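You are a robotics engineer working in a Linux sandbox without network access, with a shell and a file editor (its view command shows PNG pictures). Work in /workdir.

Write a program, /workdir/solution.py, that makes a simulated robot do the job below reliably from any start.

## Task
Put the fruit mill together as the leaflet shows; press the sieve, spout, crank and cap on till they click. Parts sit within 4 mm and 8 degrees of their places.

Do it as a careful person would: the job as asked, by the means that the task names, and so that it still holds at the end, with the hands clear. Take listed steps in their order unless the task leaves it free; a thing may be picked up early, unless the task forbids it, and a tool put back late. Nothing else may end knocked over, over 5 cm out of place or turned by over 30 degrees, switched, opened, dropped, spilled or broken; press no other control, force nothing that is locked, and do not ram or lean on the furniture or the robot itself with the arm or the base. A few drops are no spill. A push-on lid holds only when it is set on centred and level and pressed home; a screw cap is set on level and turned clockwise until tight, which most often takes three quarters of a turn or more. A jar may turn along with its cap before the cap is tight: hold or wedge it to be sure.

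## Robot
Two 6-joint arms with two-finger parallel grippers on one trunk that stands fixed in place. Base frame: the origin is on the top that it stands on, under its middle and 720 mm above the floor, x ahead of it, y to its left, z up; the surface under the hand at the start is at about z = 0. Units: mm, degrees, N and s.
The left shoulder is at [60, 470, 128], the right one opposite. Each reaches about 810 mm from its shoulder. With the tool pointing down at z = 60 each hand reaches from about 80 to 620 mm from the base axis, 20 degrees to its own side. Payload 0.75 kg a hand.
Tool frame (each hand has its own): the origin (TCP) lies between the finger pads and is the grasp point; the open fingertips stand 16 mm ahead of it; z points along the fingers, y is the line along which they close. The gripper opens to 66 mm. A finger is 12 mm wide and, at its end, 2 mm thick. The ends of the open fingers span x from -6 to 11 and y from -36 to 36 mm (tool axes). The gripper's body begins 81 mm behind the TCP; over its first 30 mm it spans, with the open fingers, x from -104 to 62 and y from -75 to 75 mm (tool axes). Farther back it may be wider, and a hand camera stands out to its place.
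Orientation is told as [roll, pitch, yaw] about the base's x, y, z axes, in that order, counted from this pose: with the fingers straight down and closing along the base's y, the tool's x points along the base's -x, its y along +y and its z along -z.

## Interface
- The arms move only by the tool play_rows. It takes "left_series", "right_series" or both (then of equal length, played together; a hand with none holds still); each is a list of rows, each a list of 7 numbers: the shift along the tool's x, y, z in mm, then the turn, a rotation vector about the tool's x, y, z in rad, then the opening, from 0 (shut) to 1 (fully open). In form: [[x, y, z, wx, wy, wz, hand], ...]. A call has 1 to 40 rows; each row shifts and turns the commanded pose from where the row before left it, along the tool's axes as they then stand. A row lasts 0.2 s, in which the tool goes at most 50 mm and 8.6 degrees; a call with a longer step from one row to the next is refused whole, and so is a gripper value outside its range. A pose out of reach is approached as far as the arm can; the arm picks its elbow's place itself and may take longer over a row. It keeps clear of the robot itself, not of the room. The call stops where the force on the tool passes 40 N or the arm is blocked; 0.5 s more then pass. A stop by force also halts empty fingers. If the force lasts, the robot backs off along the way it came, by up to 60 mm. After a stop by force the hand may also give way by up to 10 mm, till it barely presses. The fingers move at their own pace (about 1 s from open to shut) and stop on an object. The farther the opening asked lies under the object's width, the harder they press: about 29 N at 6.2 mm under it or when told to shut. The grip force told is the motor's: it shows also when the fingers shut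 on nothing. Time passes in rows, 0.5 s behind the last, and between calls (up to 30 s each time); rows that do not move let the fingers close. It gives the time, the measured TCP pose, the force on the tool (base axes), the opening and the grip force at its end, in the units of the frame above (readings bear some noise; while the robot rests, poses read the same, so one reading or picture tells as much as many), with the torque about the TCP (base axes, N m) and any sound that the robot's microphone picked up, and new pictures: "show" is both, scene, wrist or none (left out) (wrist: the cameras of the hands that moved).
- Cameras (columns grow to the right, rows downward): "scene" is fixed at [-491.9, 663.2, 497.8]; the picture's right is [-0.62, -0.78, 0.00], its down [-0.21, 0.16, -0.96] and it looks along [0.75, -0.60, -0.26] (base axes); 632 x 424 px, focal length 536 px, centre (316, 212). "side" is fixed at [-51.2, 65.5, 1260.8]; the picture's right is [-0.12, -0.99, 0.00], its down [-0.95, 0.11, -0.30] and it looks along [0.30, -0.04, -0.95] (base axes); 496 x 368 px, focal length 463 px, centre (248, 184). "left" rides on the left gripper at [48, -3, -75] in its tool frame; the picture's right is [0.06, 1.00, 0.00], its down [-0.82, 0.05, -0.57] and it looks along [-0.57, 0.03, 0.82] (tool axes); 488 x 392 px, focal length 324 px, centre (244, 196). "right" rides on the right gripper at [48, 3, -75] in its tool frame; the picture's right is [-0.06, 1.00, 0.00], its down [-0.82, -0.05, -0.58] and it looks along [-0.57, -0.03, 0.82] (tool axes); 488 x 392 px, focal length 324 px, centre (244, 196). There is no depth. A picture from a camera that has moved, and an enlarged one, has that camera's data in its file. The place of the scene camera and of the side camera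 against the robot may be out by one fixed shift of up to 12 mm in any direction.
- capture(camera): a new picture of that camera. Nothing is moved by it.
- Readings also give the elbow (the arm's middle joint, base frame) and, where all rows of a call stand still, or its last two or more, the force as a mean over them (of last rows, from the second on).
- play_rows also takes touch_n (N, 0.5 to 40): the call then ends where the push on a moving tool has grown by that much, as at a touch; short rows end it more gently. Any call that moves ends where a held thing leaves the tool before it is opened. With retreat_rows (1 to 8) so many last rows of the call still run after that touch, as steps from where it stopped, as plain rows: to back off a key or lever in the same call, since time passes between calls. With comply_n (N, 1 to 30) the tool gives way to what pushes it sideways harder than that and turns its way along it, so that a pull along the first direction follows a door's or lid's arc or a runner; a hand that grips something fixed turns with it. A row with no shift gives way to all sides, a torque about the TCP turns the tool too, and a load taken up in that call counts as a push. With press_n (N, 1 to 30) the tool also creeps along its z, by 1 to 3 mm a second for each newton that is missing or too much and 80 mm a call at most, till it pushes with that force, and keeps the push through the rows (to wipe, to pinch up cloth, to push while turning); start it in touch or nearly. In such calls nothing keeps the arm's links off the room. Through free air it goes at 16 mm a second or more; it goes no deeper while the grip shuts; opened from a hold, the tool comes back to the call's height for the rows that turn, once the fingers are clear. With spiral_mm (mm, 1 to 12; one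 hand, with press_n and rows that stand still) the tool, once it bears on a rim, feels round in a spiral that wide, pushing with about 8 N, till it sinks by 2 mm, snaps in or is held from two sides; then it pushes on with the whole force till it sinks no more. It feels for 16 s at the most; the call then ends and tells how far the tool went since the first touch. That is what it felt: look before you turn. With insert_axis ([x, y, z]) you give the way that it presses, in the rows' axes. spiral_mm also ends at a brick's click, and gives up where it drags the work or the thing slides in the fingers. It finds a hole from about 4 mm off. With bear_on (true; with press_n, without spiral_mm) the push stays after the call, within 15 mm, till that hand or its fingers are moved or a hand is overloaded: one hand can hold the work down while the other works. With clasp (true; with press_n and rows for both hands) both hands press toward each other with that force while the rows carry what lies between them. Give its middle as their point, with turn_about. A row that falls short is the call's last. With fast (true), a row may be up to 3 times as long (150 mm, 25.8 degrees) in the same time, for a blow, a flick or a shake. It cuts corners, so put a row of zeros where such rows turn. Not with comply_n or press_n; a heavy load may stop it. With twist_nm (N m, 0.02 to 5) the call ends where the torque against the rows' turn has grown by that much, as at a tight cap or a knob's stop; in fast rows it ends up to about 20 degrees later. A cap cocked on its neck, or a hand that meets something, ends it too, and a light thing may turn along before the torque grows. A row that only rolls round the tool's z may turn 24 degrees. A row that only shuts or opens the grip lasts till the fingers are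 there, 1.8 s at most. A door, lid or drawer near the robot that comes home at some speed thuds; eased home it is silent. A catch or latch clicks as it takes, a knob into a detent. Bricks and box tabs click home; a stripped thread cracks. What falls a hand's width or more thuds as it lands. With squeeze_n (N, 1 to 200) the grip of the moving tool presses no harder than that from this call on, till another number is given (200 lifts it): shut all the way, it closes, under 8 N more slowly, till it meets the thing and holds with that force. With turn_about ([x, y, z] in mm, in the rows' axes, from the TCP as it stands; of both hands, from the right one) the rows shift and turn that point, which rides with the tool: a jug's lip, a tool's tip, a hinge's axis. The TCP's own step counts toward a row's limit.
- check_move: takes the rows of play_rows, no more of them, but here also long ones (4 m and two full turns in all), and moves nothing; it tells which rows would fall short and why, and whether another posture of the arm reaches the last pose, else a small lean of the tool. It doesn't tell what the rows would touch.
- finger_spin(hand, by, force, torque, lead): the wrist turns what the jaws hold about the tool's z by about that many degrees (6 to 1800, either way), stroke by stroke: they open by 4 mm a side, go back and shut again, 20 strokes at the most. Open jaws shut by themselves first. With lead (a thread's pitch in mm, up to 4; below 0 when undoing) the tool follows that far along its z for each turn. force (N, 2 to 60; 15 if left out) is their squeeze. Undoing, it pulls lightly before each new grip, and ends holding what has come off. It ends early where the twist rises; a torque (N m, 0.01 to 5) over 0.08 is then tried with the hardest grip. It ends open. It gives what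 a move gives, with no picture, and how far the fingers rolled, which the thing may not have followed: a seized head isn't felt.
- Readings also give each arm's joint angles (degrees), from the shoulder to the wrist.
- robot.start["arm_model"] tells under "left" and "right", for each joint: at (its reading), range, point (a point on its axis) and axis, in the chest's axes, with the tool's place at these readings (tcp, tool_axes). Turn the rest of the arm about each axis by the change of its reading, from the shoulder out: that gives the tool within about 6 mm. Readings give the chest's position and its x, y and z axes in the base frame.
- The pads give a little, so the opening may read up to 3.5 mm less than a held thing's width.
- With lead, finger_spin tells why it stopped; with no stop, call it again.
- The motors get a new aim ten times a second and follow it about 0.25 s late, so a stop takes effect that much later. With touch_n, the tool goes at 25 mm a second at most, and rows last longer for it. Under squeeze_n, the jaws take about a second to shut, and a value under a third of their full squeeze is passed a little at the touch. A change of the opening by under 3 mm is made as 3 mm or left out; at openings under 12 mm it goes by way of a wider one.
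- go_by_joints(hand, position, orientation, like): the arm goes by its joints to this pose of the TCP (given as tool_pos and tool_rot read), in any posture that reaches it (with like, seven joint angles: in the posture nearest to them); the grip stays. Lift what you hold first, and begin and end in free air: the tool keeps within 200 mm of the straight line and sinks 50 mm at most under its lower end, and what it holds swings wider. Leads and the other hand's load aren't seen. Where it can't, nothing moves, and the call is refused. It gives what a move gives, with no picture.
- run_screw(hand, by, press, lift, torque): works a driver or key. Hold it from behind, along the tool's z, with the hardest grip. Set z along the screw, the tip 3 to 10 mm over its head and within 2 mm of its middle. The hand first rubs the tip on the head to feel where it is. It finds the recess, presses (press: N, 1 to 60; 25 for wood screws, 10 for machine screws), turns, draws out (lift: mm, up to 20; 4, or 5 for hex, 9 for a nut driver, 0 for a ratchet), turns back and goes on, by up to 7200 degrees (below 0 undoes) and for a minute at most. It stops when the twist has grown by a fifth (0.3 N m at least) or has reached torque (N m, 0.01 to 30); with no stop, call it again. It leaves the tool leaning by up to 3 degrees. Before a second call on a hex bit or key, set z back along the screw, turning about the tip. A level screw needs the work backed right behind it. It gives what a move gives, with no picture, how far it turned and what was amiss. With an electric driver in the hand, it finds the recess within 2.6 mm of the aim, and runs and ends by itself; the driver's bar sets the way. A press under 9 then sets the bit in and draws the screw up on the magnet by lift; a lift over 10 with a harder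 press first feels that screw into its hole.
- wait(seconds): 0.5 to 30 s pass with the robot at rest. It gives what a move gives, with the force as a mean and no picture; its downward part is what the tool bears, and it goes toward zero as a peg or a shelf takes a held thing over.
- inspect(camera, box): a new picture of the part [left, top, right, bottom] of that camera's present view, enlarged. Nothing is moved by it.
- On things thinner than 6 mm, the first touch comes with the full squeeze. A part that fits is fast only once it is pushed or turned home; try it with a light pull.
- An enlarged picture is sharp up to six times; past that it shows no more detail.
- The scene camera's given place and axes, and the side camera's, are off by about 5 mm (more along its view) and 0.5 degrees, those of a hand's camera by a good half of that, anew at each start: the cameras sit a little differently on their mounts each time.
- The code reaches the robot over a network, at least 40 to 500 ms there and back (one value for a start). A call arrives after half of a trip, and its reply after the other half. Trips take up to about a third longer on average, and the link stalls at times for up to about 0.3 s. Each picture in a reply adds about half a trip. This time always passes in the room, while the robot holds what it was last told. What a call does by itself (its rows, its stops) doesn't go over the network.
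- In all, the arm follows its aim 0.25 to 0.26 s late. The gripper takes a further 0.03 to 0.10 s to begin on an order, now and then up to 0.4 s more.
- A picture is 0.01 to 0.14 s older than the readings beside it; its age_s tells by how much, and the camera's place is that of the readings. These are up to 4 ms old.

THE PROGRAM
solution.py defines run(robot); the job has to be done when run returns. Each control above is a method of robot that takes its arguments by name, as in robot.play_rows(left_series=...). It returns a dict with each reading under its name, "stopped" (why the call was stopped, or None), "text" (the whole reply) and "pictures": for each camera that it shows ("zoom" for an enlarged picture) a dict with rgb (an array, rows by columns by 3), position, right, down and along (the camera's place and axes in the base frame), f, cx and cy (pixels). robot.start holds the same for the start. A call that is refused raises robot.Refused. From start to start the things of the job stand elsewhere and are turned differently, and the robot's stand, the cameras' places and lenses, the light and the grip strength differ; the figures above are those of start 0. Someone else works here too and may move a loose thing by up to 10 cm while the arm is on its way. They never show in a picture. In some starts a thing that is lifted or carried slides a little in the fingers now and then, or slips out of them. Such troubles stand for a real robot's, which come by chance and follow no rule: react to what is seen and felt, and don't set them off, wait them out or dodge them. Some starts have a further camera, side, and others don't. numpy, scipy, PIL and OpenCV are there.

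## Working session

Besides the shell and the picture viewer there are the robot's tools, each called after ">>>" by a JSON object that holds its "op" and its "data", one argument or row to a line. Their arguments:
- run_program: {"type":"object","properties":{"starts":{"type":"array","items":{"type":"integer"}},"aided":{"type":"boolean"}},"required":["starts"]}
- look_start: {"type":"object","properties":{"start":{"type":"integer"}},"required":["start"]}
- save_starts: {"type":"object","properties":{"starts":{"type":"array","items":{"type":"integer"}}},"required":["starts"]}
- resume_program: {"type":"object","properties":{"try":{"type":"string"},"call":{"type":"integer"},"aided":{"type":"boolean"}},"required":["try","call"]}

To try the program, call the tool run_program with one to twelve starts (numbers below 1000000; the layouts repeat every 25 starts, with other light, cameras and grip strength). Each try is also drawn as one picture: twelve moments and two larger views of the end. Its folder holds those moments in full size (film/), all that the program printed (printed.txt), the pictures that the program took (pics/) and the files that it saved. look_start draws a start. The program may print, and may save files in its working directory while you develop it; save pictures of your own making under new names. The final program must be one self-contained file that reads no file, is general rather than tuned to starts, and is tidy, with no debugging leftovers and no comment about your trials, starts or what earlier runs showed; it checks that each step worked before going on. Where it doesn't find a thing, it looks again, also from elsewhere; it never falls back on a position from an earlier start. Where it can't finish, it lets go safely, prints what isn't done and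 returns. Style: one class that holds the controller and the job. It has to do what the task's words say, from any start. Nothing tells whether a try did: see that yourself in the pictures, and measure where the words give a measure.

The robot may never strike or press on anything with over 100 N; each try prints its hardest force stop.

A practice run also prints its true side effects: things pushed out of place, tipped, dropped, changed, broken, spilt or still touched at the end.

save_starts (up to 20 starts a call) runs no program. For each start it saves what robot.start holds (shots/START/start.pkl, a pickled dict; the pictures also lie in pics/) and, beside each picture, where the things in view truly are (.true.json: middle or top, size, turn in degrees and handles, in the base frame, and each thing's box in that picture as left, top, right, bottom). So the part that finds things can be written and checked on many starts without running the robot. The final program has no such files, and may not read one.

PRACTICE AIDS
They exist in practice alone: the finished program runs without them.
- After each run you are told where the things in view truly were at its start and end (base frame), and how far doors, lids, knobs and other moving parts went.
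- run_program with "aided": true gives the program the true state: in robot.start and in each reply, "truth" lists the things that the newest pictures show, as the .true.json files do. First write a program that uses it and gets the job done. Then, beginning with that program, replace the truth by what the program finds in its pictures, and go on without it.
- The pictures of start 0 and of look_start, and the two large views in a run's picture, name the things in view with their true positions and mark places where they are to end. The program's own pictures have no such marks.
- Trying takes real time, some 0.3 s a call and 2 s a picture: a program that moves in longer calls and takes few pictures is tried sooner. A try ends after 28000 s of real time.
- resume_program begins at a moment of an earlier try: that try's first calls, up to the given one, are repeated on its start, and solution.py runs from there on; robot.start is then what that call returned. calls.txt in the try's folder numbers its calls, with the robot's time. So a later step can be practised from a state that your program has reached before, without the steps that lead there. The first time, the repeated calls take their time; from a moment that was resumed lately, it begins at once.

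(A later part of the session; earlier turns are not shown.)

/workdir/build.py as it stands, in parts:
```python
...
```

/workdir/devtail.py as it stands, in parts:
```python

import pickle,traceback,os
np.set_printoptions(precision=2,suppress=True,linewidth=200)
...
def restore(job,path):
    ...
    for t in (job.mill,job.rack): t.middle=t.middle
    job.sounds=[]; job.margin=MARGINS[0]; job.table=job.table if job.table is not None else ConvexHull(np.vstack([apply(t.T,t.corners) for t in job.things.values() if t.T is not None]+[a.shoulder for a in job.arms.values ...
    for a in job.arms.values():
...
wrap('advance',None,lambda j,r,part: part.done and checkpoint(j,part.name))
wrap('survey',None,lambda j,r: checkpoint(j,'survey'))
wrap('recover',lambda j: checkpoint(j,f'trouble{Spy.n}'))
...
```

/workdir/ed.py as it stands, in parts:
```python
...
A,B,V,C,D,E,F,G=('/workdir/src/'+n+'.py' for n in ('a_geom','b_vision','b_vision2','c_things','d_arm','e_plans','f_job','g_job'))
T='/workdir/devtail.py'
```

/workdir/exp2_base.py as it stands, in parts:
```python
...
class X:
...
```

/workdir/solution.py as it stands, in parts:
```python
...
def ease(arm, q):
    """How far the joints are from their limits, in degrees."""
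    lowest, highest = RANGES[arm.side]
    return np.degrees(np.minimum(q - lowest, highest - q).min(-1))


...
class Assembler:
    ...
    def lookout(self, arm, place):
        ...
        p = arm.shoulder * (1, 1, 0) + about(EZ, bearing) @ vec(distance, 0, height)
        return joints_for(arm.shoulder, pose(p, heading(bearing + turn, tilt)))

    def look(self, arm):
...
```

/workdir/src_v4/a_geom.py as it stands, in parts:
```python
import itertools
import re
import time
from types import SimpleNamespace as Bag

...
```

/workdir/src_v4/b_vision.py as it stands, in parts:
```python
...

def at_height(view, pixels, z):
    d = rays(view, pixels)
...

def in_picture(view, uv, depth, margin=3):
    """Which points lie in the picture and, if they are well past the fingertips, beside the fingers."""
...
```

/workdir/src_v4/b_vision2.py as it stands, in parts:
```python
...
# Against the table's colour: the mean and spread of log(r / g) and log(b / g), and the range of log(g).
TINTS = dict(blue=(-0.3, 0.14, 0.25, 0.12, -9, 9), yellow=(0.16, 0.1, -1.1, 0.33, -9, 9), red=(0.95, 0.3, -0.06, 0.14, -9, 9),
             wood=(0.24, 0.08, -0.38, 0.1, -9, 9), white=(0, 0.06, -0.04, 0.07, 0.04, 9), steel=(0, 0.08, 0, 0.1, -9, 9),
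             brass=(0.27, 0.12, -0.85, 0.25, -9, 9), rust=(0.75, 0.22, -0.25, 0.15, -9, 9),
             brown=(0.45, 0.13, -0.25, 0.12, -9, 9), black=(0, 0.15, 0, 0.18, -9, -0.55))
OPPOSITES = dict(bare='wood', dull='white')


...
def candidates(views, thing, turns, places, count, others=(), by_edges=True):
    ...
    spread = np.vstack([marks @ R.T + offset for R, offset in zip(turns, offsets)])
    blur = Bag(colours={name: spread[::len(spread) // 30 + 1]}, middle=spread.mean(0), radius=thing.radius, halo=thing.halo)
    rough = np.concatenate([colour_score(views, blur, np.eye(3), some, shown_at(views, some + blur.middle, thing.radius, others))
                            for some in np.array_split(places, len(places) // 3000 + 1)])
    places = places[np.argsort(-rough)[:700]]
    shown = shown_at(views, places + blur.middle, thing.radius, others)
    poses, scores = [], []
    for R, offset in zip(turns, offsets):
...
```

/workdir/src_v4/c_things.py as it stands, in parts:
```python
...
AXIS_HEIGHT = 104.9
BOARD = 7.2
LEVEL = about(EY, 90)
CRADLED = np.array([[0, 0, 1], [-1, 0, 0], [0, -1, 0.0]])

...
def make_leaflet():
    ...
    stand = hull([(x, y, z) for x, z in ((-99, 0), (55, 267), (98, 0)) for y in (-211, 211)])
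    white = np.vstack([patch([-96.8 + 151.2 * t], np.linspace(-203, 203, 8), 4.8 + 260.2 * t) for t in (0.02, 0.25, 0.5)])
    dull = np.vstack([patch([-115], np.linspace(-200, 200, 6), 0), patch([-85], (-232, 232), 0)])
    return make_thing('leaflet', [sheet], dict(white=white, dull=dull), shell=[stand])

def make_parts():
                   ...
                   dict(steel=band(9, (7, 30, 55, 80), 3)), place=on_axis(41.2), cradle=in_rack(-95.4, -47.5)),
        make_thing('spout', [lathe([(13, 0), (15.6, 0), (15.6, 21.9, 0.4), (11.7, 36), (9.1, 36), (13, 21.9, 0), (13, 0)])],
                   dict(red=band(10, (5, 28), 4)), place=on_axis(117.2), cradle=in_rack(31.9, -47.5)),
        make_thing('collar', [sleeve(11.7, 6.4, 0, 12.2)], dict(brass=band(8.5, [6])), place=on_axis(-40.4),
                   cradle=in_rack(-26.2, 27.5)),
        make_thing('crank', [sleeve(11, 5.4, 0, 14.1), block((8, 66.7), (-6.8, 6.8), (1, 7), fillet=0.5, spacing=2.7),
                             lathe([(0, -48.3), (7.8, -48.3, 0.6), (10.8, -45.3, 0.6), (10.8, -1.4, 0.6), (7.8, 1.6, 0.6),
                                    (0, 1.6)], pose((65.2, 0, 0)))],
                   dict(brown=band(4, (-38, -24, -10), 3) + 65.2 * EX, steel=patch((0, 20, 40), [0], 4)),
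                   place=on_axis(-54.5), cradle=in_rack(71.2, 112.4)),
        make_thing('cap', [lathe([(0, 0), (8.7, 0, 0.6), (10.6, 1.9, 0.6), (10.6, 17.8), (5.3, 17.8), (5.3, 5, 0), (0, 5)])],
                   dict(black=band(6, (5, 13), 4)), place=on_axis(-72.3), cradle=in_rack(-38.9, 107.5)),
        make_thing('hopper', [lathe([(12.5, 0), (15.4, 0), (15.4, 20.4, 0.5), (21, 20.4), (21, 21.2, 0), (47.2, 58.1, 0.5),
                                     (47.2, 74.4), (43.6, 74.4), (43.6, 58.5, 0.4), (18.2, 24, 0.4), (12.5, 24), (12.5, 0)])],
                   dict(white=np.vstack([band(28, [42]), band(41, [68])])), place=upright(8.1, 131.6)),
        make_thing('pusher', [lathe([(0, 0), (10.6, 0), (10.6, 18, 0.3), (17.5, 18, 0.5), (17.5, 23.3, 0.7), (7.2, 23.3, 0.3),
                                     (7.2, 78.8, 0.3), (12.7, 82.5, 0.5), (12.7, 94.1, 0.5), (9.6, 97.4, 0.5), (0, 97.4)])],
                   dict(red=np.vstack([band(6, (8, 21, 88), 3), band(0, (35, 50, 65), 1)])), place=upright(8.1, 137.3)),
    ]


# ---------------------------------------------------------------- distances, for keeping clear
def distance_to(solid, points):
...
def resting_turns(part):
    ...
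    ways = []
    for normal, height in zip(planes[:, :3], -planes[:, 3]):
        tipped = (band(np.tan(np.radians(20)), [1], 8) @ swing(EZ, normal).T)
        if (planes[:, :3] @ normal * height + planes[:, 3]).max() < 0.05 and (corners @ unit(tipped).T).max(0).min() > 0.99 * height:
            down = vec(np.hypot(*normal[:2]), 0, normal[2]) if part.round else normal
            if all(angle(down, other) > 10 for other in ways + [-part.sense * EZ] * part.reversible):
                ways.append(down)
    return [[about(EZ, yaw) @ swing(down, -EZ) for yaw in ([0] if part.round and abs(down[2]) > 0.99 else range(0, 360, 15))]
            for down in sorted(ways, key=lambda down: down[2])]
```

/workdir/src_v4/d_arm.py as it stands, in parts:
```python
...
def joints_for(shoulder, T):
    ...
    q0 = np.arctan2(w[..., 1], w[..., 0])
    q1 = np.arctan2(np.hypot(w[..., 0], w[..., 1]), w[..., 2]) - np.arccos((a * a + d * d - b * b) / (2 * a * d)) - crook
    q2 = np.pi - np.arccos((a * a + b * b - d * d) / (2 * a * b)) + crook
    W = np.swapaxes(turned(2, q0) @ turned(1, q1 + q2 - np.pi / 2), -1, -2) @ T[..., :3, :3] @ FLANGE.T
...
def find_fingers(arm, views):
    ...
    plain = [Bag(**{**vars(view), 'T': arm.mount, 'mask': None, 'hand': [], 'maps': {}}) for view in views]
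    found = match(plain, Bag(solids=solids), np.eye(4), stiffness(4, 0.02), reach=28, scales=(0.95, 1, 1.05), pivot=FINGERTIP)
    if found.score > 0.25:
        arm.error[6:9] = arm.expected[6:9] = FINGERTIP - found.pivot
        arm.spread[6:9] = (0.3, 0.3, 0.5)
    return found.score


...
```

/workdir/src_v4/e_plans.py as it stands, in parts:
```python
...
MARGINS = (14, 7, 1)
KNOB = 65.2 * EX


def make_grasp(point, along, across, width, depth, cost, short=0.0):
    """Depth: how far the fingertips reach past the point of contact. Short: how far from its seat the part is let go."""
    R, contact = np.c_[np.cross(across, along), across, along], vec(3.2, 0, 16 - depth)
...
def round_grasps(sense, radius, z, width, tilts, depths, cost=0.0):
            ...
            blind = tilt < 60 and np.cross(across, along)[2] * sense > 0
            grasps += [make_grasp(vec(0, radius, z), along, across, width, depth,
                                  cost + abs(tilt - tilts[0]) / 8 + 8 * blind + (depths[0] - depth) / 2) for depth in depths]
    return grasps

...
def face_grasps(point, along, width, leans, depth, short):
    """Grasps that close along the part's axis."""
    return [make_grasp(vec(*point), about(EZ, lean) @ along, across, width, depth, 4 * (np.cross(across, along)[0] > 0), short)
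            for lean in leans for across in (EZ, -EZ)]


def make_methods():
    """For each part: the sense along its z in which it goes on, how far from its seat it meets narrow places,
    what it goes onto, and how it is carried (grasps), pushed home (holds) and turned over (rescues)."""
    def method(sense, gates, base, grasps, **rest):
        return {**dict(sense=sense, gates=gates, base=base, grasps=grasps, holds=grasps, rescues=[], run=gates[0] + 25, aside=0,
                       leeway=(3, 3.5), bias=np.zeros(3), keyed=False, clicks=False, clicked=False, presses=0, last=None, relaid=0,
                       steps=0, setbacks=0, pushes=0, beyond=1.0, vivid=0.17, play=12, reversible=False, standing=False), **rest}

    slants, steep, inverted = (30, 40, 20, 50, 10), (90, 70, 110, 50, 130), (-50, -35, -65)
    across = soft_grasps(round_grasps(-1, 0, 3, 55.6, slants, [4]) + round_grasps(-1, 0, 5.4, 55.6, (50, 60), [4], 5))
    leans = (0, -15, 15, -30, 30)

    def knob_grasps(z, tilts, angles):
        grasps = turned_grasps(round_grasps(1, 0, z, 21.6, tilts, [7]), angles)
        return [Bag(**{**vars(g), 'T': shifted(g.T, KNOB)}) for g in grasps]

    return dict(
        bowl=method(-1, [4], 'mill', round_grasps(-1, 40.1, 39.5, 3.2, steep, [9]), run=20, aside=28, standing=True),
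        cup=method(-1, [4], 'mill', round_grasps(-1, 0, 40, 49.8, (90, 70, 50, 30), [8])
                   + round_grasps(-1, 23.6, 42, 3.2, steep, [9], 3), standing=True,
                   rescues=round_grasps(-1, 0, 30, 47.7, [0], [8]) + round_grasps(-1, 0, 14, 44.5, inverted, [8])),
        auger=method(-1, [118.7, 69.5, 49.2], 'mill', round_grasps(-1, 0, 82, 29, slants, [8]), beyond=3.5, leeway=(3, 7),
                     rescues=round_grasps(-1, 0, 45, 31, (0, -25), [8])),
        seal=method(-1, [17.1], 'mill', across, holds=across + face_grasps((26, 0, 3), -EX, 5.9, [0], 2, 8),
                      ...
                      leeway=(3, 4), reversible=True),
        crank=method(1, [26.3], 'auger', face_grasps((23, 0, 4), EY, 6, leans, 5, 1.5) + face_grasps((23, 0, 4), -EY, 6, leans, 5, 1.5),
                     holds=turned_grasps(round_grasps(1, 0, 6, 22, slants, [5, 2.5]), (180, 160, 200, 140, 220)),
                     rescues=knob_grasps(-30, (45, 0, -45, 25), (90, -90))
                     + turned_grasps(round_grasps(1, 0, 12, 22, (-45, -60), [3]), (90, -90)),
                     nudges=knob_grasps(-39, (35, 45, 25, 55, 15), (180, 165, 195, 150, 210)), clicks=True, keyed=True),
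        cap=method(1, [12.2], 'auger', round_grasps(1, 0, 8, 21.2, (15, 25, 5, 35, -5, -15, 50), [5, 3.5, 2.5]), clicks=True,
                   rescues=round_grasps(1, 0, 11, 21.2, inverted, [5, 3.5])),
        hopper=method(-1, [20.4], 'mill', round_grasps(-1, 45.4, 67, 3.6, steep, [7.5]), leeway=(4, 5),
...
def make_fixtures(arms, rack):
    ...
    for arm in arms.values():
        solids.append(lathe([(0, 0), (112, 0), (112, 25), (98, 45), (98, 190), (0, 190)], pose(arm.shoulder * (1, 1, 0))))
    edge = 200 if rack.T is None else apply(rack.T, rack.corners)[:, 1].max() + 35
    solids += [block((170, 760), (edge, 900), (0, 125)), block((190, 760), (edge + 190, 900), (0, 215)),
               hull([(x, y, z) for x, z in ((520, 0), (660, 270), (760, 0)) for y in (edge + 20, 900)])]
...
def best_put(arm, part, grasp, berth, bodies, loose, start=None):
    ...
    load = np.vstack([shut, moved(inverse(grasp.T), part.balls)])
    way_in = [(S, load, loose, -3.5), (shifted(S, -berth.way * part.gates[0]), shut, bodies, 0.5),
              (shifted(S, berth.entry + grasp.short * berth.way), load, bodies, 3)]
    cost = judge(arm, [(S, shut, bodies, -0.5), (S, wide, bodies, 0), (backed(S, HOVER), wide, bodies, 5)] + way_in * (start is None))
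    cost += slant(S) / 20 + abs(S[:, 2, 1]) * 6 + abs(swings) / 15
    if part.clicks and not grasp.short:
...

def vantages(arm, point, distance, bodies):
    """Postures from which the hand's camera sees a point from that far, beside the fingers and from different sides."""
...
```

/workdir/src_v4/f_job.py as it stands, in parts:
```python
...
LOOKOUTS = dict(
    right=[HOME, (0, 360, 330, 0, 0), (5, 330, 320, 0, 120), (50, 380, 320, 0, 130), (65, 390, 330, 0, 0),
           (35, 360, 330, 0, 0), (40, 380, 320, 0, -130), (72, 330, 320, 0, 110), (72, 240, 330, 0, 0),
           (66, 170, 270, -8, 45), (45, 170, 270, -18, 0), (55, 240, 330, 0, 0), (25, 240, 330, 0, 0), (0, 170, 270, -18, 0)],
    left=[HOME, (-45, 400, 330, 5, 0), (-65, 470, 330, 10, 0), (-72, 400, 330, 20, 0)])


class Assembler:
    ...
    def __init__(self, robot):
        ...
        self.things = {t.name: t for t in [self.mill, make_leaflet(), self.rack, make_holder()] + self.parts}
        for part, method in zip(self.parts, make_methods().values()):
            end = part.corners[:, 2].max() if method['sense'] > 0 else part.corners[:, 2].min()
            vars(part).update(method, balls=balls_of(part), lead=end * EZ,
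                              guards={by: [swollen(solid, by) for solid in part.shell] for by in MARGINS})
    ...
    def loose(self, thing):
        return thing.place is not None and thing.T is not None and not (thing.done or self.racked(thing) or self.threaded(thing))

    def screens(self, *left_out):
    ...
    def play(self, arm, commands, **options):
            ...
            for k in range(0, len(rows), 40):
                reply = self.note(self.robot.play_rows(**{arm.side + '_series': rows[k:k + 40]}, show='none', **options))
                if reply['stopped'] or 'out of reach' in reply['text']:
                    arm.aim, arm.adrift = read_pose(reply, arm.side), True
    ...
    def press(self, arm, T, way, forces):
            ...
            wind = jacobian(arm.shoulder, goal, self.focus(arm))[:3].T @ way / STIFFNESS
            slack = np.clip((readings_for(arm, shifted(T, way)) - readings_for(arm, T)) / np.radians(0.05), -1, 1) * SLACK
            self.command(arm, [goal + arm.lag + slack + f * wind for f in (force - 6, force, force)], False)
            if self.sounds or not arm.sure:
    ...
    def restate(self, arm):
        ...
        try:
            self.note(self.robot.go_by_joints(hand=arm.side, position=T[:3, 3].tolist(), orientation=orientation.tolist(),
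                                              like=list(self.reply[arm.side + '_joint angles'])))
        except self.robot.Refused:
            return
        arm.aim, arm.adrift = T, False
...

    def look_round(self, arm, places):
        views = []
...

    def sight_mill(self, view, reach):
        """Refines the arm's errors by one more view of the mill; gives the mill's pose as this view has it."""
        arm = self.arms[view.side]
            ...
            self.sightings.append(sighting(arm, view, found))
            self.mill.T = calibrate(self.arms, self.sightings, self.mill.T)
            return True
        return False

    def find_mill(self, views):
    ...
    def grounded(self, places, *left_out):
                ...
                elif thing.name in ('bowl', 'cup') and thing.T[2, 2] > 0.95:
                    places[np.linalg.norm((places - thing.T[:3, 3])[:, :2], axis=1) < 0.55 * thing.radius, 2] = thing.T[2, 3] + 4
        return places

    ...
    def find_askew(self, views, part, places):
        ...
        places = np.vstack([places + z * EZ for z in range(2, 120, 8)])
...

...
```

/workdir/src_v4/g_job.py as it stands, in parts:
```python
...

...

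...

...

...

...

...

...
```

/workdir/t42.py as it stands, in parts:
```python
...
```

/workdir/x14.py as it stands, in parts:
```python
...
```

```bash
cd /workdir; cat > e3.py <<'E'
from ed import *
sub(A,"import itertools\nimport re\nimport time\n",'''"""Puts the fruit mill together with a two-armed robot.

The hand cameras find each thing by laying the edges of its model on the pictures. Views of the mill, which is fixed,
also measure the errors of the arms' readings. Each part is then fetched, lined up with its seat by sight, put on and,
where it has to click, pressed till the click is heard. Every step is checked, and the next one is chosen from what was
seen, so a part that has been moved or has slipped is looked for and taken again.
"""
import itertools
import re
''')
sub(T,"import pickle,traceback,os","import pickle,traceback,os,time")
span(B,"def at_height(","def in_picture(","")
# --- long lines: vision
span(V,"TINTS = dict(","OPPOSITES",'''TINTS = dict(blue=(-0.3, 0.14, 0.25, 0.12, -9, 9), yellow=(0.16, 0.1, -1.1, 0.33, -9, 9),
             red=(0.95, 0.3, -0.06, 0.14, -9, 9), wood=(0.24, 0.08, -0.38, 0.1, -9, 9),
             white=(0, 0.06, -0.04, 0.07, 0.04, 9), steel=(0, 0.08, 0, 0.1, -9, 9),
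             brass=(0.27, 0.12, -0.85, 0.25, -9, 9), rust=(0.75, 0.22, -0.25, 0.15, -9, 9),
             brown=(0.45, 0.13, -0.25, 0.12, -9, 9), black=(0, 0.15, 0, 0.18, -9, -0.55))
''')
span(V,"    blur = Bag(colours={name","    places = places[np.argsort(-rough)",'''    blur = Bag(colours={name: spread[::len(spread) // 30 + 1]}, middle=spread.mean(0), radius=thing.radius,
               halo=thing.halo)
    rough = np.concatenate([
        colour_score(views, blur, np.eye(3), some, shown_at(views, some + blur.middle, thing.radius, others))
        for some in np.array_split(places, len(places) // 3000 + 1)])
''')
# --- things
sub(C,"""    white = np.vstack([patch([-96.8 + 151.2 * t], np.linspace(-203, 203, 8), 4.8 + 260.2 * t) for t in (0.02, 0.25, 0.5)])
""","""    white = np.vstack([patch([-96.8 + 151.2 * t], np.linspace(-203, 203, 8), 4.8 + 260.2 * t)
                       for t in (0.02, 0.25, 0.5)])
""")
span(C,"        make_thing('spout'","        make_thing('collar'","""        make_thing('spout', [lathe([(13, 0), (15.6, 0), (15.6, 21.9, 0.4), (11.7, 36), (9.1, 36), (13, 21.9, 0),
                                    (13, 0)])],
                   dict(red=band(10, (5, 28), 4)), place=on_axis(117.2), cradle=in_rack(31.9, -47.5)),
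""")
span(C,"        make_thing('crank'","    ]\n\n\n# ----","""        make_thing('crank', [sleeve(11, 5.4, 0, 14.1), block((8, 66.7), (-6.8, 6.8), (1, 7), fillet=0.5, spacing=2.7),
                             lathe([(0, -48.3), (7.8, -48.3, 0.6), (10.8, -45.3, 0.6), (10.8, -1.4, 0.6),
                                    (7.8, 1.6, 0.6), (0, 1.6)], pose(KNOB))],
                   dict(brown=band(4, (-38, -24, -10), 3) + KNOB, steel=patch((0, 20, 40), [0], 4)),
                   place=on_axis(-54.5), cradle=in_rack(71.2, 112.4)),
        make_thing('cap', [lathe([(0, 0), (8.7, 0, 0.6), (10.6, 1.9, 0.6), (10.6, 17.8), (5.3, 17.8), (5.3, 5, 0),
                                  (0, 5)])],
                   dict(black=band(6, (5, 13), 4)), place=on_axis(-72.3), cradle=in_rack(-38.9, 107.5)),
        make_thing('hopper', [lathe([(12.5, 0), (15.4, 0), (15.4, 20.4, 0.5), (21, 20.4), (21, 21.2, 0),
                                     (47.2, 58.1, 0.5), (47.2, 74.4), (43.6, 74.4), (43.6, 58.5, 0.4), (18.2, 24, 0.4),
                                     (12.5, 24), (12.5, 0)])],
                   dict(white=np.vstack([band(28, [42]), band(41, [68])])), place=upright(8.1, 131.6)),
        make_thing('pusher', [lathe([(0, 0), (10.6, 0), (10.6, 18, 0.3), (17.5, 18, 0.5), (17.5, 23.3, 0.7),
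                                     (7.2, 23.3, 0.3), (7.2, 78.8, 0.3), (12.7, 82.5, 0.5), (12.7, 94.1, 0.5),
                                     (9.6, 97.4, 0.5), (0, 97.4)])],
                   dict(red=np.vstack([band(6, (8, 21, 88), 3), band(0, (35, 50, 65), 1)])), place=upright(8.1, 137.3)),
""")
sub(C,"BOARD = 7.2\n","BOARD = 7.2\nKNOB = 65.2 * EX\n")
sub(E,"KNOB = 65.2 * EX\n","")
span(C,"    for normal, height in zip(planes",None,'''    for normal, height in zip(planes[:, :3], -planes[:, 3]):
        tipped = unit(band(np.tan(np.radians(20)), [1], 8) @ swing(EZ, normal).T)
        balanced = (planes[:, :3] @ normal * height + planes[:, 3]).max() < 0.05
        if balanced and (corners @ tipped.T).max(0).min() > 0.99 * height:
            down = vec(np.hypot(*normal[:2]), 0, normal[2]) if part.round else normal
            if all(angle(down, other) > 10 for other in ways + [-part.sense * EZ] * part.reversible):
                ways.append(down)
    return [[about(EZ, yaw) @ swing(down, -EZ)
             for yaw in ([0] if part.round and abs(down[2]) > 0.99 else range(0, 360, 15))]
            for down in sorted(ways, key=lambda down: down[2])]
''')
# --- arm
sub(D,"""    q1 = np.arctan2(np.hypot(w[..., 0], w[..., 1]), w[..., 2]) - np.arccos((a * a + d * d - b * b) / (2 * a * d)) - crook
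""","""    lean = np.arctan2(np.hypot(w[..., 0], w[..., 1]), w[..., 2])
    q1 = lean - np.arccos((a * a + d * d - b * b) / (2 * a * d)) - crook
""")
sub(D,"reach=28, scales=(0.95, 1, 1.05), pivot=FINGERTIP)","reach=28, scales=(0.95, 1, 1.05),\n                  pivot=FINGERTIP)")
sub(D,"        arm.spread[6:9] = (0.3, 0.3, 0.5)\n    return found.score\n","        arm.spread[6:9] = (0.3, 0.3, 0.5)\n")
# --- plans
sub(E,'"""Depth: how far the fingertips reach past the point of contact. Short: how far from its seat the part is let go."""','"""Depth: how far the fingertips reach past the contact. Short: how far from its seat the part is let go."""')
sub(E,"""            grasps += [make_grasp(vec(0, radius, z), along, across, width, depth,
                                  cost + abs(tilt - tilts[0]) / 8 + 8 * blind + (depths[0] - depth) / 2) for depth in depths]
""","""            price = cost + abs(tilt - tilts[0]) / 8 + 8 * blind
            grasps += [make_grasp(vec(0, radius, z), along, across, width, depth, price + (depths[0] - depth) / 2)
                       for depth in depths]
""")
sub(E,"""    return [make_grasp(vec(*point), about(EZ, lean) @ along, across, width, depth, 4 * (np.cross(across, along)[0] > 0), short)
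            for lean in leans for across in (EZ, -EZ)]
""","""    return [make_grasp(vec(*point), about(EZ, lean) @ along, across, width, depth,
                       4 * (np.cross(across, along)[0] > 0), short) for lean in leans for across in (EZ, -EZ)]
""")
span(E,"def make_methods():","    slants, steep",'''def method(sense, gates, base, grasps, **rest):
    """How a part is put on.

    sense: which way along its z it goes on; base: what it goes onto; run, aside: where that way begins;
    gates: how far from its seat it meets narrow places; beyond: how far past its seat it is led;
    grasps, holds, rescues: how it is carried, pushed home and turned over;
    leeway: how far short it may rest, at first and after repeated pushes; play: how far beside it may hang;
    vivid: how much of its colour a view has to show."""
    usual = dict(holds=grasps, rescues=[], run=gates[0] + 25, aside=0, beyond=1.0, leeway=(3, 3.5), play=12, vivid=0.17,
                 keyed=False, clicks=False, reversible=False, standing=False)
    progress = dict(bias=np.zeros(3), clicked=False, last=None, steps=0, setbacks=0, searches=0, relaid=0, pushes=0,
                    presses=0)
    return {**usual, **progress, **rest, 'sense': sense, 'gates': gates, 'base': base, 'grasps': grasps}


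def make_methods():
''')
sub(E,"""round_grasps(-1, 0, 82, 29, slants, [8]), beyond=3.5, leeway=(3, 7),
                     rescues=""","""round_grasps(-1, 0, 82, 29, slants, [8]), beyond=3.5,
                     leeway=(3, 7), rescues=""")
sub(E,"""        crank=method(1, [26.3], 'auger', face_grasps((23, 0, 4), EY, 6, leans, 5, 1.5) + face_grasps((23, 0, 4), -EY, 6, leans, 5, 1.5),
""","""        crank=method(1, [26.3], 'auger',
                     face_grasps((23, 0, 4), EY, 6, leans, 5, 1.5) + face_grasps((23, 0, 4), -EY, 6, leans, 5, 1.5),
""")
sub(E,"""(15, 25, 5, 35, -5, -15, 50), [5, 3.5, 2.5]), clicks=True,
                   rescues=""","""(15, 25, 5, 35, -5, -15, 50), [5, 3.5, 2.5]),
                   clicks=True, rescues=""")
sub(E,"""        solids.append(lathe([(0, 0), (112, 0), (112, 25), (98, 45), (98, 190), (0, 190)], pose(arm.shoulder * (1, 1, 0))))
""","""        solids.append(lathe([(0, 0), (112, 0), (112, 25), (98, 45), (98, 190), (0, 190)],
                            pose(arm.shoulder * (1, 1, 0))))
""")
sub(E,"""    way_in = [(S, load, loose, -3.5), (shifted(S, -berth.way * part.gates[0]), shut, bodies, 0.5),
              (shifted(S, berth.entry + grasp.short * berth.way), load, bodies, 3)]
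    cost = judge(arm, [(S, shut, bodies, -0.5), (S, wide, bodies, 0), (backed(S, HOVER), wide, bodies, 5)] + way_in * (start is None))
    cost += slant""","""    stations = [(S, shut, bodies, -0.5), (S, wide, bodies, 0), (backed(S, HOVER), wide, bodies, 5)]
    if start is None:
        stations += [(S, load, loose, -3.5), (shifted(S, -berth.way * part.gates[0]), shut, bodies, 0.5),
                     (shifted(S, berth.entry + grasp.short * berth.way), load, bodies, 3)]
    cost = judge(arm, stations) + slant""")
sub(E,"def vantages(",'''def parking(T):
    """The berth for setting a part down at T."""
    return Bag(T=T, way=-EZ, final=False, entry=LIFT * EZ)


def vantages(''')
# --- job
span(F,"    right=[HOME,","    left=[HOME",'''    right=[HOME, (0, 360, 330, 0, 0), (5, 330, 320, 0, 120), (50, 380, 320, 0, 130), (65, 390, 330, 0, 0),
           (35, 360, 330, 0, 0), (40, 380, 320, 0, -130), (72, 330, 320, 0, 110), (72, 240, 330, 0, 0),
           (66, 170, 270, -8, 45), (45, 170, 270, -18, 0), (55, 240, 330, 0, 0), (25, 240, 330, 0, 0),
           (0, 170, 270, -18, 0)],
''')
sub(F,"""        for part, method in zip(self.parts, make_methods().values()):
            end = part.corners[:, 2].max() if method['sense'] > 0 else part.corners[:, 2].min()
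            vars(part).update(method, balls=""","""        for part, facts in zip(self.parts, make_methods().values()):
            end = part.corners[:, 2].max() if facts['sense'] > 0 else part.corners[:, 2].min()
            vars(part).update(facts, balls=""")
sub(F,"""        return thing.place is not None and thing.T is not None and not (thing.done or self.racked(thing) or self.threaded(thing))
""","""        return (thing.place is not None and thing.T is not None
                and not (thing.done or self.racked(thing) or self.threaded(thing)))
""")
sub(F,"""                reply = self.note(self.robot.play_rows(**{arm.side + '_series': rows[k:k + 40]}, show='none', **options))
""","""                series = {arm.side + '_series': rows[k:k + 40]}
                reply = self.note(self.robot.play_rows(**series, show='none', **options))
""")
sub(F,"""            slack = np.clip((readings_for(arm, shifted(T, way)) - readings_for(arm, T)) / np.radians(0.05), -1, 1) * SLACK
""","""            rates = readings_for(arm, shifted(T, way)) - readings_for(arm, T)
            slack = np.clip(rates / np.radians(0.05), -1, 1) * SLACK
""")
sub(F,"""            self.note(self.robot.go_by_joints(hand=arm.side, position=T[:3, 3].tolist(), orientation=orientation.tolist(),
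                                              like=list(self.reply[arm.side + '_joint angles'])))
""","""            self.note(self.robot.go_by_joints(hand=arm.side, position=T[:3, 3].tolist(),
                                              orientation=orientation.tolist(),
                                              like=list(self.reply[arm.side + '_joint angles'])))
""")
span(F,"    def look_round(","    def sight_mill(",'''    def look_round(self, arm, attempt):
        """Views from all the arm's lookouts; on later attempts the camera is turned other ways."""
        views = []
        for *place, turn in LOOKOUTS[arm.side]:
            self.travel(arm, self.lookout(arm, (*place, np.clip(turn + (0, 50, -50)[attempt % 3], -140, 140))))
            views.append(self.look(arm))
        return views

''')
sub(F,'''"""Refines the arm's errors by one more view of the mill; gives the mill's pose as this view has it."""''','''"""Refines the arm's errors and the mill's pose by one more view of it."""''')
sub(F,"""self.sightings, self.mill.T)
            return True
        return False
""","""self.sightings, self.mill.T)
""")
sub(F,"""                    places[np.linalg.norm((places - thing.T[:3, 3])[:, :2], axis=1) < 0.55 * thing.radius, 2] = thing.T[2, 3] + 4
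""","""                    within = np.linalg.norm((places - thing.T[:3, 3])[:, :2], axis=1) < 0.55 * thing.radius
                    places[within, 2] = thing.T[2, 3] + 4
""")
sub(F,"""        axes = [about(EZ, 137.5 * k) @ vec(np.sqrt(1 - z * z), 0, z) for k, z in enumerate(np.linspace(-0.99, 0.99, 70))]
        turns = [swing(EZ, axis) @ about(EZ, spin) for axis in axes for spin in (range(0, 360, 45) if part.keyed else [0])]
""","""        heights, spins = np.linspace(-0.99, 0.99, 70), range(0, 360, 45) if part.keyed else [0]
        axes = [about(EZ, 137.5 * k) @ vec(np.sqrt(1 - z * z), 0, z) for k, z in enumerate(heights)]
        turns = [swing(EZ, axis) @ about(EZ, spin) for axis in axes for spin in spins]
""")
sub(F,"""    def survey(self):
        \"\"\"Learns the arms' errors and where everything stands.\"\"\"
        right, left = self.arms['right'], self.arms['left']
        for arm in (left, right):
            self.arrive(arm, joint_path(arm, arm.q, self.lookout(arm, HOME)))
        views = self.look_round(right, LOOKOUTS['right'])
""","""    def survey(self, attempt):
        \"\"\"Learns the arms' errors and where everything stands.\"\"\"
        right, left = self.arms['right'], self.arms['left']
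        for arm in (left, right):
            self.arrive(arm, joint_path(arm, arm.q, self.lookout(arm, HOME)))
            arm.error[:] = 0
        views = self.look_round(right, attempt)
        self.sightings.clear()
        for thing in self.things.values():
            thing.T = None
""")
span(F,"        standing = [apply(t.T",None,"""        standing = [apply(t.T, t.corners if t.place is None else [t.middle])
                    for t in self.things.values() if t.T is not None]
        standing += [arm.shoulder + band(50, [0]) for arm in (left, right)]
        self.table = ConvexHull(np.vstack(standing)[:, :2]).equations
        self.calibrate_arm(left, self.look_round(left, attempt))
""")
sub(G,"""            views += self.look_round(arm, LOOKOUTS[arm.side])
            if self.locate(views, part, table):
                return
""","""            views += self.look_round(arm, part.searches)
            if self.locate(views, part, table):
                return
        part.searches += 1
""")
sub(G,"""            rack = self.search(views, self.rack, [yaws], around(floor_grid((0, 700), (-400, 400), 8), self.rack.T[:3, 3], 130), 2)
""","""            nearby = around(floor_grid((0, 700), (-400, 400), 8), self.rack.T[:3, 3], 130)
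            rack = self.search(views, self.rack, [yaws], nearby, 2)
""")
sub(G,"""            return np.min([gaps(np.c_[spots + z * EZ, np.zeros(len(spots))], bodies, 150, False) for z in (3, 35)], 0) - part.radius

        room = np.minimum(room_among(self.bodies(part.name, 'rack') + [(self.rack.shell[1:], self.rack.T)]), abs(inside) - part.radius)
""","""            free = [gaps(np.c_[spots + z * EZ, np.zeros(len(spots))], bodies, 150, False) for z in (3, 35)]
            return np.min(free, 0) - part.radius

        cradles = (self.rack.shell[1:], self.rack.T)
        room = np.minimum(room_among(self.bodies(part.name, 'rack') + [cradles]), abs(inside) - part.radius)
""")
sub(G,"""                limit, best = cost, Bag(cost=cost, part=part, arm=arm, grasp=grasp, pick=pick, put=S,
                                        berth=Bag(T=T, way=-EZ, final=False, entry=LIFT * EZ))
""","""                limit, best = cost, Bag(cost=cost, part=part, arm=arm, grasp=grasp, pick=pick, put=S, berth=parking(T))
""")
sub(G,"""        found = match([view], self.mill, self.mill.T, stiffness(2.5, 0.4), self.screens('mill') + held, reach, pivot=mouth)
""","""        found = match([view], self.mill, self.mill.T, stiffness(2.5, 0.4), self.screens('mill') + held, reach,
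                      pivot=mouth)
""")
sub(G,"""        S = np.array([nudge(np.r_[0, 0, 0, -share * turn], apply(T, plan.part.lead)) @ T @ inverse(arm.grip) for share in left])
""","""        lead = apply(T, plan.part.lead)
        S = np.array([nudge(np.r_[0, 0, 0, -share * turn], lead) @ T @ inverse(arm.grip) for share in left])
""")
sub(G,'"""Tries the held part on, a little differently each time, till it passes a narrow place so far from its seat."""','"""Tries the held part on, a little differently each time, till it passes the gate."""')
sub(G,"""        end = shifted(S, way * (-2.5 if part.clicks and not part.clicked else 0 if part.clicks else part.beyond - plan.grasp.short))
        path = self.straight(arm, end, 2)
""","""        past = (0 if part.clicked else -2.5) if part.clicks else part.beyond - plan.grasp.short
        path = self.straight(arm, shifted(S, way * past), 2)
""")
span(G,"    def assemble(self):",None,'''    def assemble(self):
        """Advances part by part till a review finds all well, or a part has given too much trouble."""
        reviews, troubled = 0, False
        while True:
            part = self.due()
            try:
                if troubled:
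                    troubled = False
                    self.recover()
                if part is None:
                    reviews += 1
                    if reviews > 3 or self.review():
                        return
                elif part.setbacks < SETBACKS and part.steps < 40:
                    part.steps += 1
                    self.advance(part)
                else:
                    return
            except Exception as trouble:
                print(trouble)
                troubled = True
                if part is not None:
                    part.setbacks += 1

    def set_down(self, arm):
        """Lays the held part on the first free spot that the arm reaches."""
        part, bodies = arm.load, self.bodies()
        for T in self.stations(part, [arm]):
            cost, S = best_pick(arm, part, T, arm.grasp, bodies)
            if np.isfinite(cost):
                arm.plan = Bag(part=part, arm=arm, grasp=arm.grasp, put=S, berth=parking(T))
                return self.put(arm.plan)
        raise Trouble(f'there is no place to set the {part.name} down')

    def finish(self):
        """Sets down what is still held, takes the hands away and tells what is not done."""
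        for arm in self.arms.values():
            try:
                self.withdraw(arm)
                if arm.load is not None:
                    self.set_down(arm)
                self.travel(arm, self.lookout(arm, HOME))
            except Exception as trouble:
                print(trouble)
        undone = [part.name for part in self.parts if not part.done]
        print('Not done: ' + ', '.join(undone) if undone else 'The mill is put together.')

    def run(self):
        for attempt in range(3):
            try:
                self.survey(attempt)
            except Exception as trouble:
                print(trouble)
            else:
                self.assemble()
                break
        self.finish()
''')
sub('/workdir/devtail.py',"job.survey=lambda: None","job.survey=lambda a: None")
sub('/workdir/devtail.py',"wrap('survey',None,lambda j,r: checkpoint(j,'survey'))","wrap('survey',None,lambda j,r,a: checkpoint(j,'survey'))")
sub('/workdir/devtail.py',"def _draw_on(j,r):","def _draw_on(j,r,a):")
E
python3 e3.py && python3 build.py && awk 'length>120{print FILENAME":"FNR": "length}' src/*.py; cat p1.py off.py mk.sh; grep -n "survey" *.py | grep -v "^solution\|^e3\|^devtail" | head -20
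```

```text
exec(open('/workdir/off.py').read())
L=pickle.load(open('/workdir/layouts.pkl','rb'))
NM=dict(bowl='pulp bowl',cup='peel cup',auger='auger',seal='mill seal',collar='brass collar',hopper='hopper',pusher='pusher',sieve='cone sieve',spout='peel spout',crank='crank',cap='crank cap')
def truejob(k):
    class R: Refused=Exception
    r=R(); r.start=pickle.load(open(f'/workdir/shots/{k}/start.pkl','rb')); j=Assembler(Spy(r)); d=L[k]
    vs=[make_view(r.start['pictures'][c]) for c in ('scene','side') if c in r.start['pictures']]
    j.mill.T=max((pose((x,y,0),about(EZ,-90)) for x in (305,355,405) for y in (-78,-128,-178,-228,-278)),key=lambda T:sum(match([v],j.mill,T,stiffness(8,1),(),8).score for v in vs))
    j.things['leaflet'].T=pose(j.mill.T[:3,3]+(262,-25,0))
    if 'hopper holder' in d: h=d['hopper holder']; j.things['holder'].T=pose((*h['centre'][:2],0),about(EZ,h['yaw']))
    ps=[p for p in j.parts if p.cradle is not None and NM[p.name] in d and p.name!='crank']
    a=np.array([apply(p.cradle,p.middle)[:2] for p in ps]); b=np.array([d[NM[p.name]]['centre'][:2] for p in ps])
    a0,b0=a-a.mean(0),b-b.mean(0); R_=about(EZ,np.degrees(np.arctan2((a0[:,0]*b0[:,1]-a0[:,1]*b0[:,0]).sum(),(a0*b0).sum())))
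    j.rack.T=pose(np.r_[b.mean(0)-R_[:2,:2]@a.mean(0),0],R_)
    for p in j.parts:
        if p.cradle is not None: p.T=j.rack.T@p.cradle; continue
        t=d[NM[p.name]]; R_=np.eye(3)
        if t['tilt']>5: R_=about(EZ,TILTDIR.get((k,p.name),t['yaw']))@resting_turns(p)[1][0]
        c=np.array(t['centre']); z0=0 if t['tilt']>5 else round(c[2]-p.middle[2])
        p.T=pose(np.r_[(c-R_@p.middle)[:2],z0-(p.corners@R_[2]).min()],R_)
    j.fixtures=make_fixtures(j.arms,j.rack)
    j.table=ConvexHull(np.vstack([apply(t.T,t.corners if t.place is None else [t.middle]) for t in j.things.values() if t.T is not None]+[a.shoulder+band(50,[0]) for a in j.arms.values()])[:,:2]).equations
    for a in j.arms.values(): a.q=j.lookout(a,HOME)
    return j
TILTDIR={}
def simulate(j,only=None,verbose=False):
    out=[]
    for part in j.parts:
        for n in range(5):
            if only and part.name not in only: part.T=j.berth(part).T; part.done=True; break
            t=time.time()
            try: p=j.next_move(part)
            except Trouble: out.append(f'{part.name}:NONE'); part.T=j.berth(part).T; part.done=True; break
            if verbose: _print(describe(j,part,p),j.margin)
            s=f"{p.part.name[:3]}{'L' if p.arm.side=='left' else ''}{p.cost:.0f}"+(f'm{j.margin}' if j.margin<MARGINS[0] else '')+('' if p.berth.final else f'>{p.berth.T[0,3]:.0f},{p.berth.T[1,3]:.0f}')+(f'({time.time()-t:.0f}s)' if time.time()-t>6 else '')
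            if p.cost>9 or not p.berth.final or j.margin<MARGINS[0] or part.name in('hopper','pusher'): out.append(s)
            p.part.T=p.berth.T
            if p.berth.final: part.done=True; break
    return ' '.join(out)
if __name__=='__main__' and len(sys.argv)>1:
    for k in eval(sys.argv[1]):
        j=truejob(k); _print(k,j.mill.T[:2,3],simulate(j,sys.argv[2:] or None),flush=True)
from replay import *
os.chdir('/tmp'); exec(open('/workdir/solution.py').read())
def load(ck,start=4):
    class R: Refused=Exception
    r=R(); r.start=pickle.load(open(f'/workdir/shots/{start%25}/start.pkl','rb'))
    j=Assembler(Spy(r)); restore(j,ck); return j
J=judge
def dbg(arm,st):
    c=np.array([np.where(ease(arm,readings_for(arm,T))>1,clearance(arm,readings_for(arm,T),b,bo)-l,-99) for T,b,bo,l in st]); k=c.min(0).argmax()
    q=readings_for(arm,st[c[:,k].argmin()][0][k]); B=arm_balls(arm.shoulder,q+arm.error[:6],st[c[:,k].argmin()][1]); w=gaps(B,st[c[:,k].argmin()][2]).argmin()
    print('    ',arm.side,c[:,k].round(1),B[w].round(1),w,np.degrees(q).round()); return J(arm,st)
def why(j,part,grasps,arms=('right',),lift=LIFT):
    global judge
    judge=dbg; bodies,loose=j.obstacles(part)
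    for g in grasps:
        print('  grasp',round(g.cost,1),g.T[:3,2].round(2),16-g.contact[2])
        for a in arms:
            best_pick(j.arms[a],part,part.T,g,bodies,lift); best_put(j.arms[a],part,g,j.berth(part),bodies,loose,lift>0)
    judge=J
#!/bin/bash
# mk.sh RUN/ck STOP [RUN/ck STOP ...]
s="CKS=["; while [ $# -gt 0 ]; do s="$s('/workdir/runs/$1.pkl',$2),"; shift; shift; done
( echo "$s]"; cat x16.py ) > x17.py
python3 build.py x17.py
t24.py:12:    try: j.survey()
t42.py:7:j.survey(); _print('end',mem(),time.time()-t)
x1.py:7:    job.survey(); checkpoint(job,'survey')
x14.py:5:wrap('survey',None,_draw_on)
x3.py:3:    job.survey(); checkpoint(job,'survey'); DRAW=TrueTraceback (most recent call last):
  File "/workdir/e3.py", line 307, in <module>
    sub('/workdir/devtail.py',"def _draw_on(j,r):","def _draw_on(j,r,a):")
    ~~~^^^^^^^^^^^^^^^^^^^^^^^^^^^^^^^^^^^^^^^^^^^^^^^^^^^^^^^^^^^^^^^^^^^
  File "/workdir/ed.py", line 2, in sub
    s=open(path).read(); assert old in s,(path,old[:60]); open(path,'w').write(s.replace(old,new,cnt))
                                ^^^^^^^^
AssertionError: ('/workdir/devtail.py', 'def _draw_on(j,r):')
```

```bash
cd /workdir; sed -i 's/def _draw_on(j,r):/def _draw_on(j,r,a):/' x14.py; sed -i 's/j.survey()/j.survey(0)/' t42.py; python3 build.py x14.py; awk 'length>120{print FILENAME":"FNR": "length}' src/*.py; cat > t45.py <<'E'
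exec(open('/workdir/p1.py').read().split("if __name__")[0])
j=truejob(3)
for a in j.arms.values():
    for att in range(3):
        qs=[j.lookout(a,(*p,np.clip(t+(0,50,-50)[att],-140,140))) for *p,t in LOOKOUTS[a.side]]
        _print(a.side,att,[round(float(ease(a,q))) for q in qs],[round(float(clearance(a,q[None],riding(a),j.bodies())[0])) for q in qs])
_print(simulate(j))
E
python3 t45.py; cat t42.py; python3 t42.py 2>&1 | tail -5
```

```text
right 0 [14, 12, 16, 13, 10, 12, 13, 4, 4, 4, 9, 14, 14, 9] [40, 40, 40, 40, 40, 40, 40, 40, 40, 40, 40, 40, 40, 40]
right 1 [14, 12, 16, 13, 10, 12, 13, 4, 4, 1, 12, 14, 14, 12] [40, 40, 40, 40, 40, 40, 40, 40, 40, 40, 40, 40, 40, 40]
right 2 [14, 12, 16, 13, 10, 12, 13, 4, 4, 11, 12, 14, 14, 12] [40, 40, 40, 40, 40, 40, 40, 18, 40, 40, 40, 40, 40, 40]
left 0 [14, 16, 11, 4] [40, 40, 40, 40]
left 1 [14, 13, 6, -4] [40, 40, 40, 40]
left 2 [14, 13, 6, 12] [40, 40, 38, 40]
colL10 capL15 hop1 pus1
exec(open('/workdir/off.py').read())
import resource
R=Replay(sys.argv[1]); j=Assembler(Spy(R))
_print('start',mem(),cv2.getNumThreads()); t=time.time(); c=time.process_time()
for n in ('calibrate_arm','find','find_mill'): wrap(n,None,lambda j,r,*a,n=n: _print(n,mem(),round(time.time()-t),round(time.process_time()-c)))
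j.survey(0); _print('end',mem(),time.time()-t)
Traceback (most recent call last):
  File "/workdir/t42.py", line 3, in <module>
    R=Replay(sys.argv[1]); j=Assembler(Spy(R))
             ~~~~~~~~^^^
IndexError: list index out of range
```

```bash
cd /workdir; python3 - <<'E'
from ed import *
sub(F,"""        return joints_for(arm.shoulder, pose(p, heading(bearing + turn, tilt)))
""","""        lowest, highest = RANGES[arm.side]
        return joints_for(arm.shoulder, pose(p, heading(bearing + turn, tilt))).clip(lowest + 0.05, highest - 0.05)
""")
E
python3 build.py x14.py; python3 t45.py; ls runs | tail -8; python3 t42.py runs/$(ls runs | tail -1) 2>&1 | tail -5; python3 build.py; wc solution.py; grep -n "open(\|pickle\|os\.\|import" solution.py
```

```text
right 0 [14, 12, 16, 13, 10, 12, 13, 4, 4, 4, 9, 14, 14, 9] [40, 40, 40, 40, 40, 40, 40, 40, 40, 40, 40, 40, 40, 40]
right 1 [14, 12, 16, 13, 10, 12, 13, 4, 4, 3, 12, 14, 14, 12] [40, 40, 40, 40, 40, 40, 40, 40, 40, 40, 40, 40, 40, 40]
right 2 [14, 12, 16, 13, 10, 12, 13, 4, 4, 11, 12, 14, 14, 12] [40, 40, 40, 40, 40, 40, 40, 18, 40, 40, 40, 40, 40, 40]
left 0 [14, 16, 11, 4] [40, 40, 40, 40]
left 1 [14, 13, 6, 3] [40, 40, 40, 40]
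left 2 [14, 13, 6, 12] [40, 40, 38, 40]
colL10 capL15 hop1 pus1
051_start153
052_start148
053_start155
053_start158
053_start159
053_start162
053_start168
053_start178
    R=Replay(sys.argv[1]); j=Assembler(Spy(R))
  File "/workdir/replay.py", line 9, in __init__
    s.run=glob.glob(f'/workdir/runs/{run}_*' if '_' not in run else f'/workdir/runs/{run}')[0]
          ~~~~~~~~~~~~~~~~~~~~~~~~~~~~~~~~~~~~~~~~~~~~~~~~~~~~~~~~~~~~~~~~~~~~~~~~~~~~~~~~~^^^
IndexError: list index out of range
  2263  14849 115838 solution.py
8:import itertools
9:import re
10:from types import SimpleNamespace as Bag
12:import cv2
13:import numpy as np
14:from scipy.spatial import ConvexHull
15:from scipy.spatial.transform import Rotation
```

```bash
cd /workdir; python3 build.py x14.py; python3 t42.py 053_start178 2>&1 | tail -4; python3 build.py; tail -5 solution.py
```

```text
find (304, 304) 18 18
find (309, 309) 21 21
calibrate_arm (347, 347) 22 22
end (347, 297) 22.270215272903442
        self.finish()


def run(robot):
    Assembler(robot).run()
```

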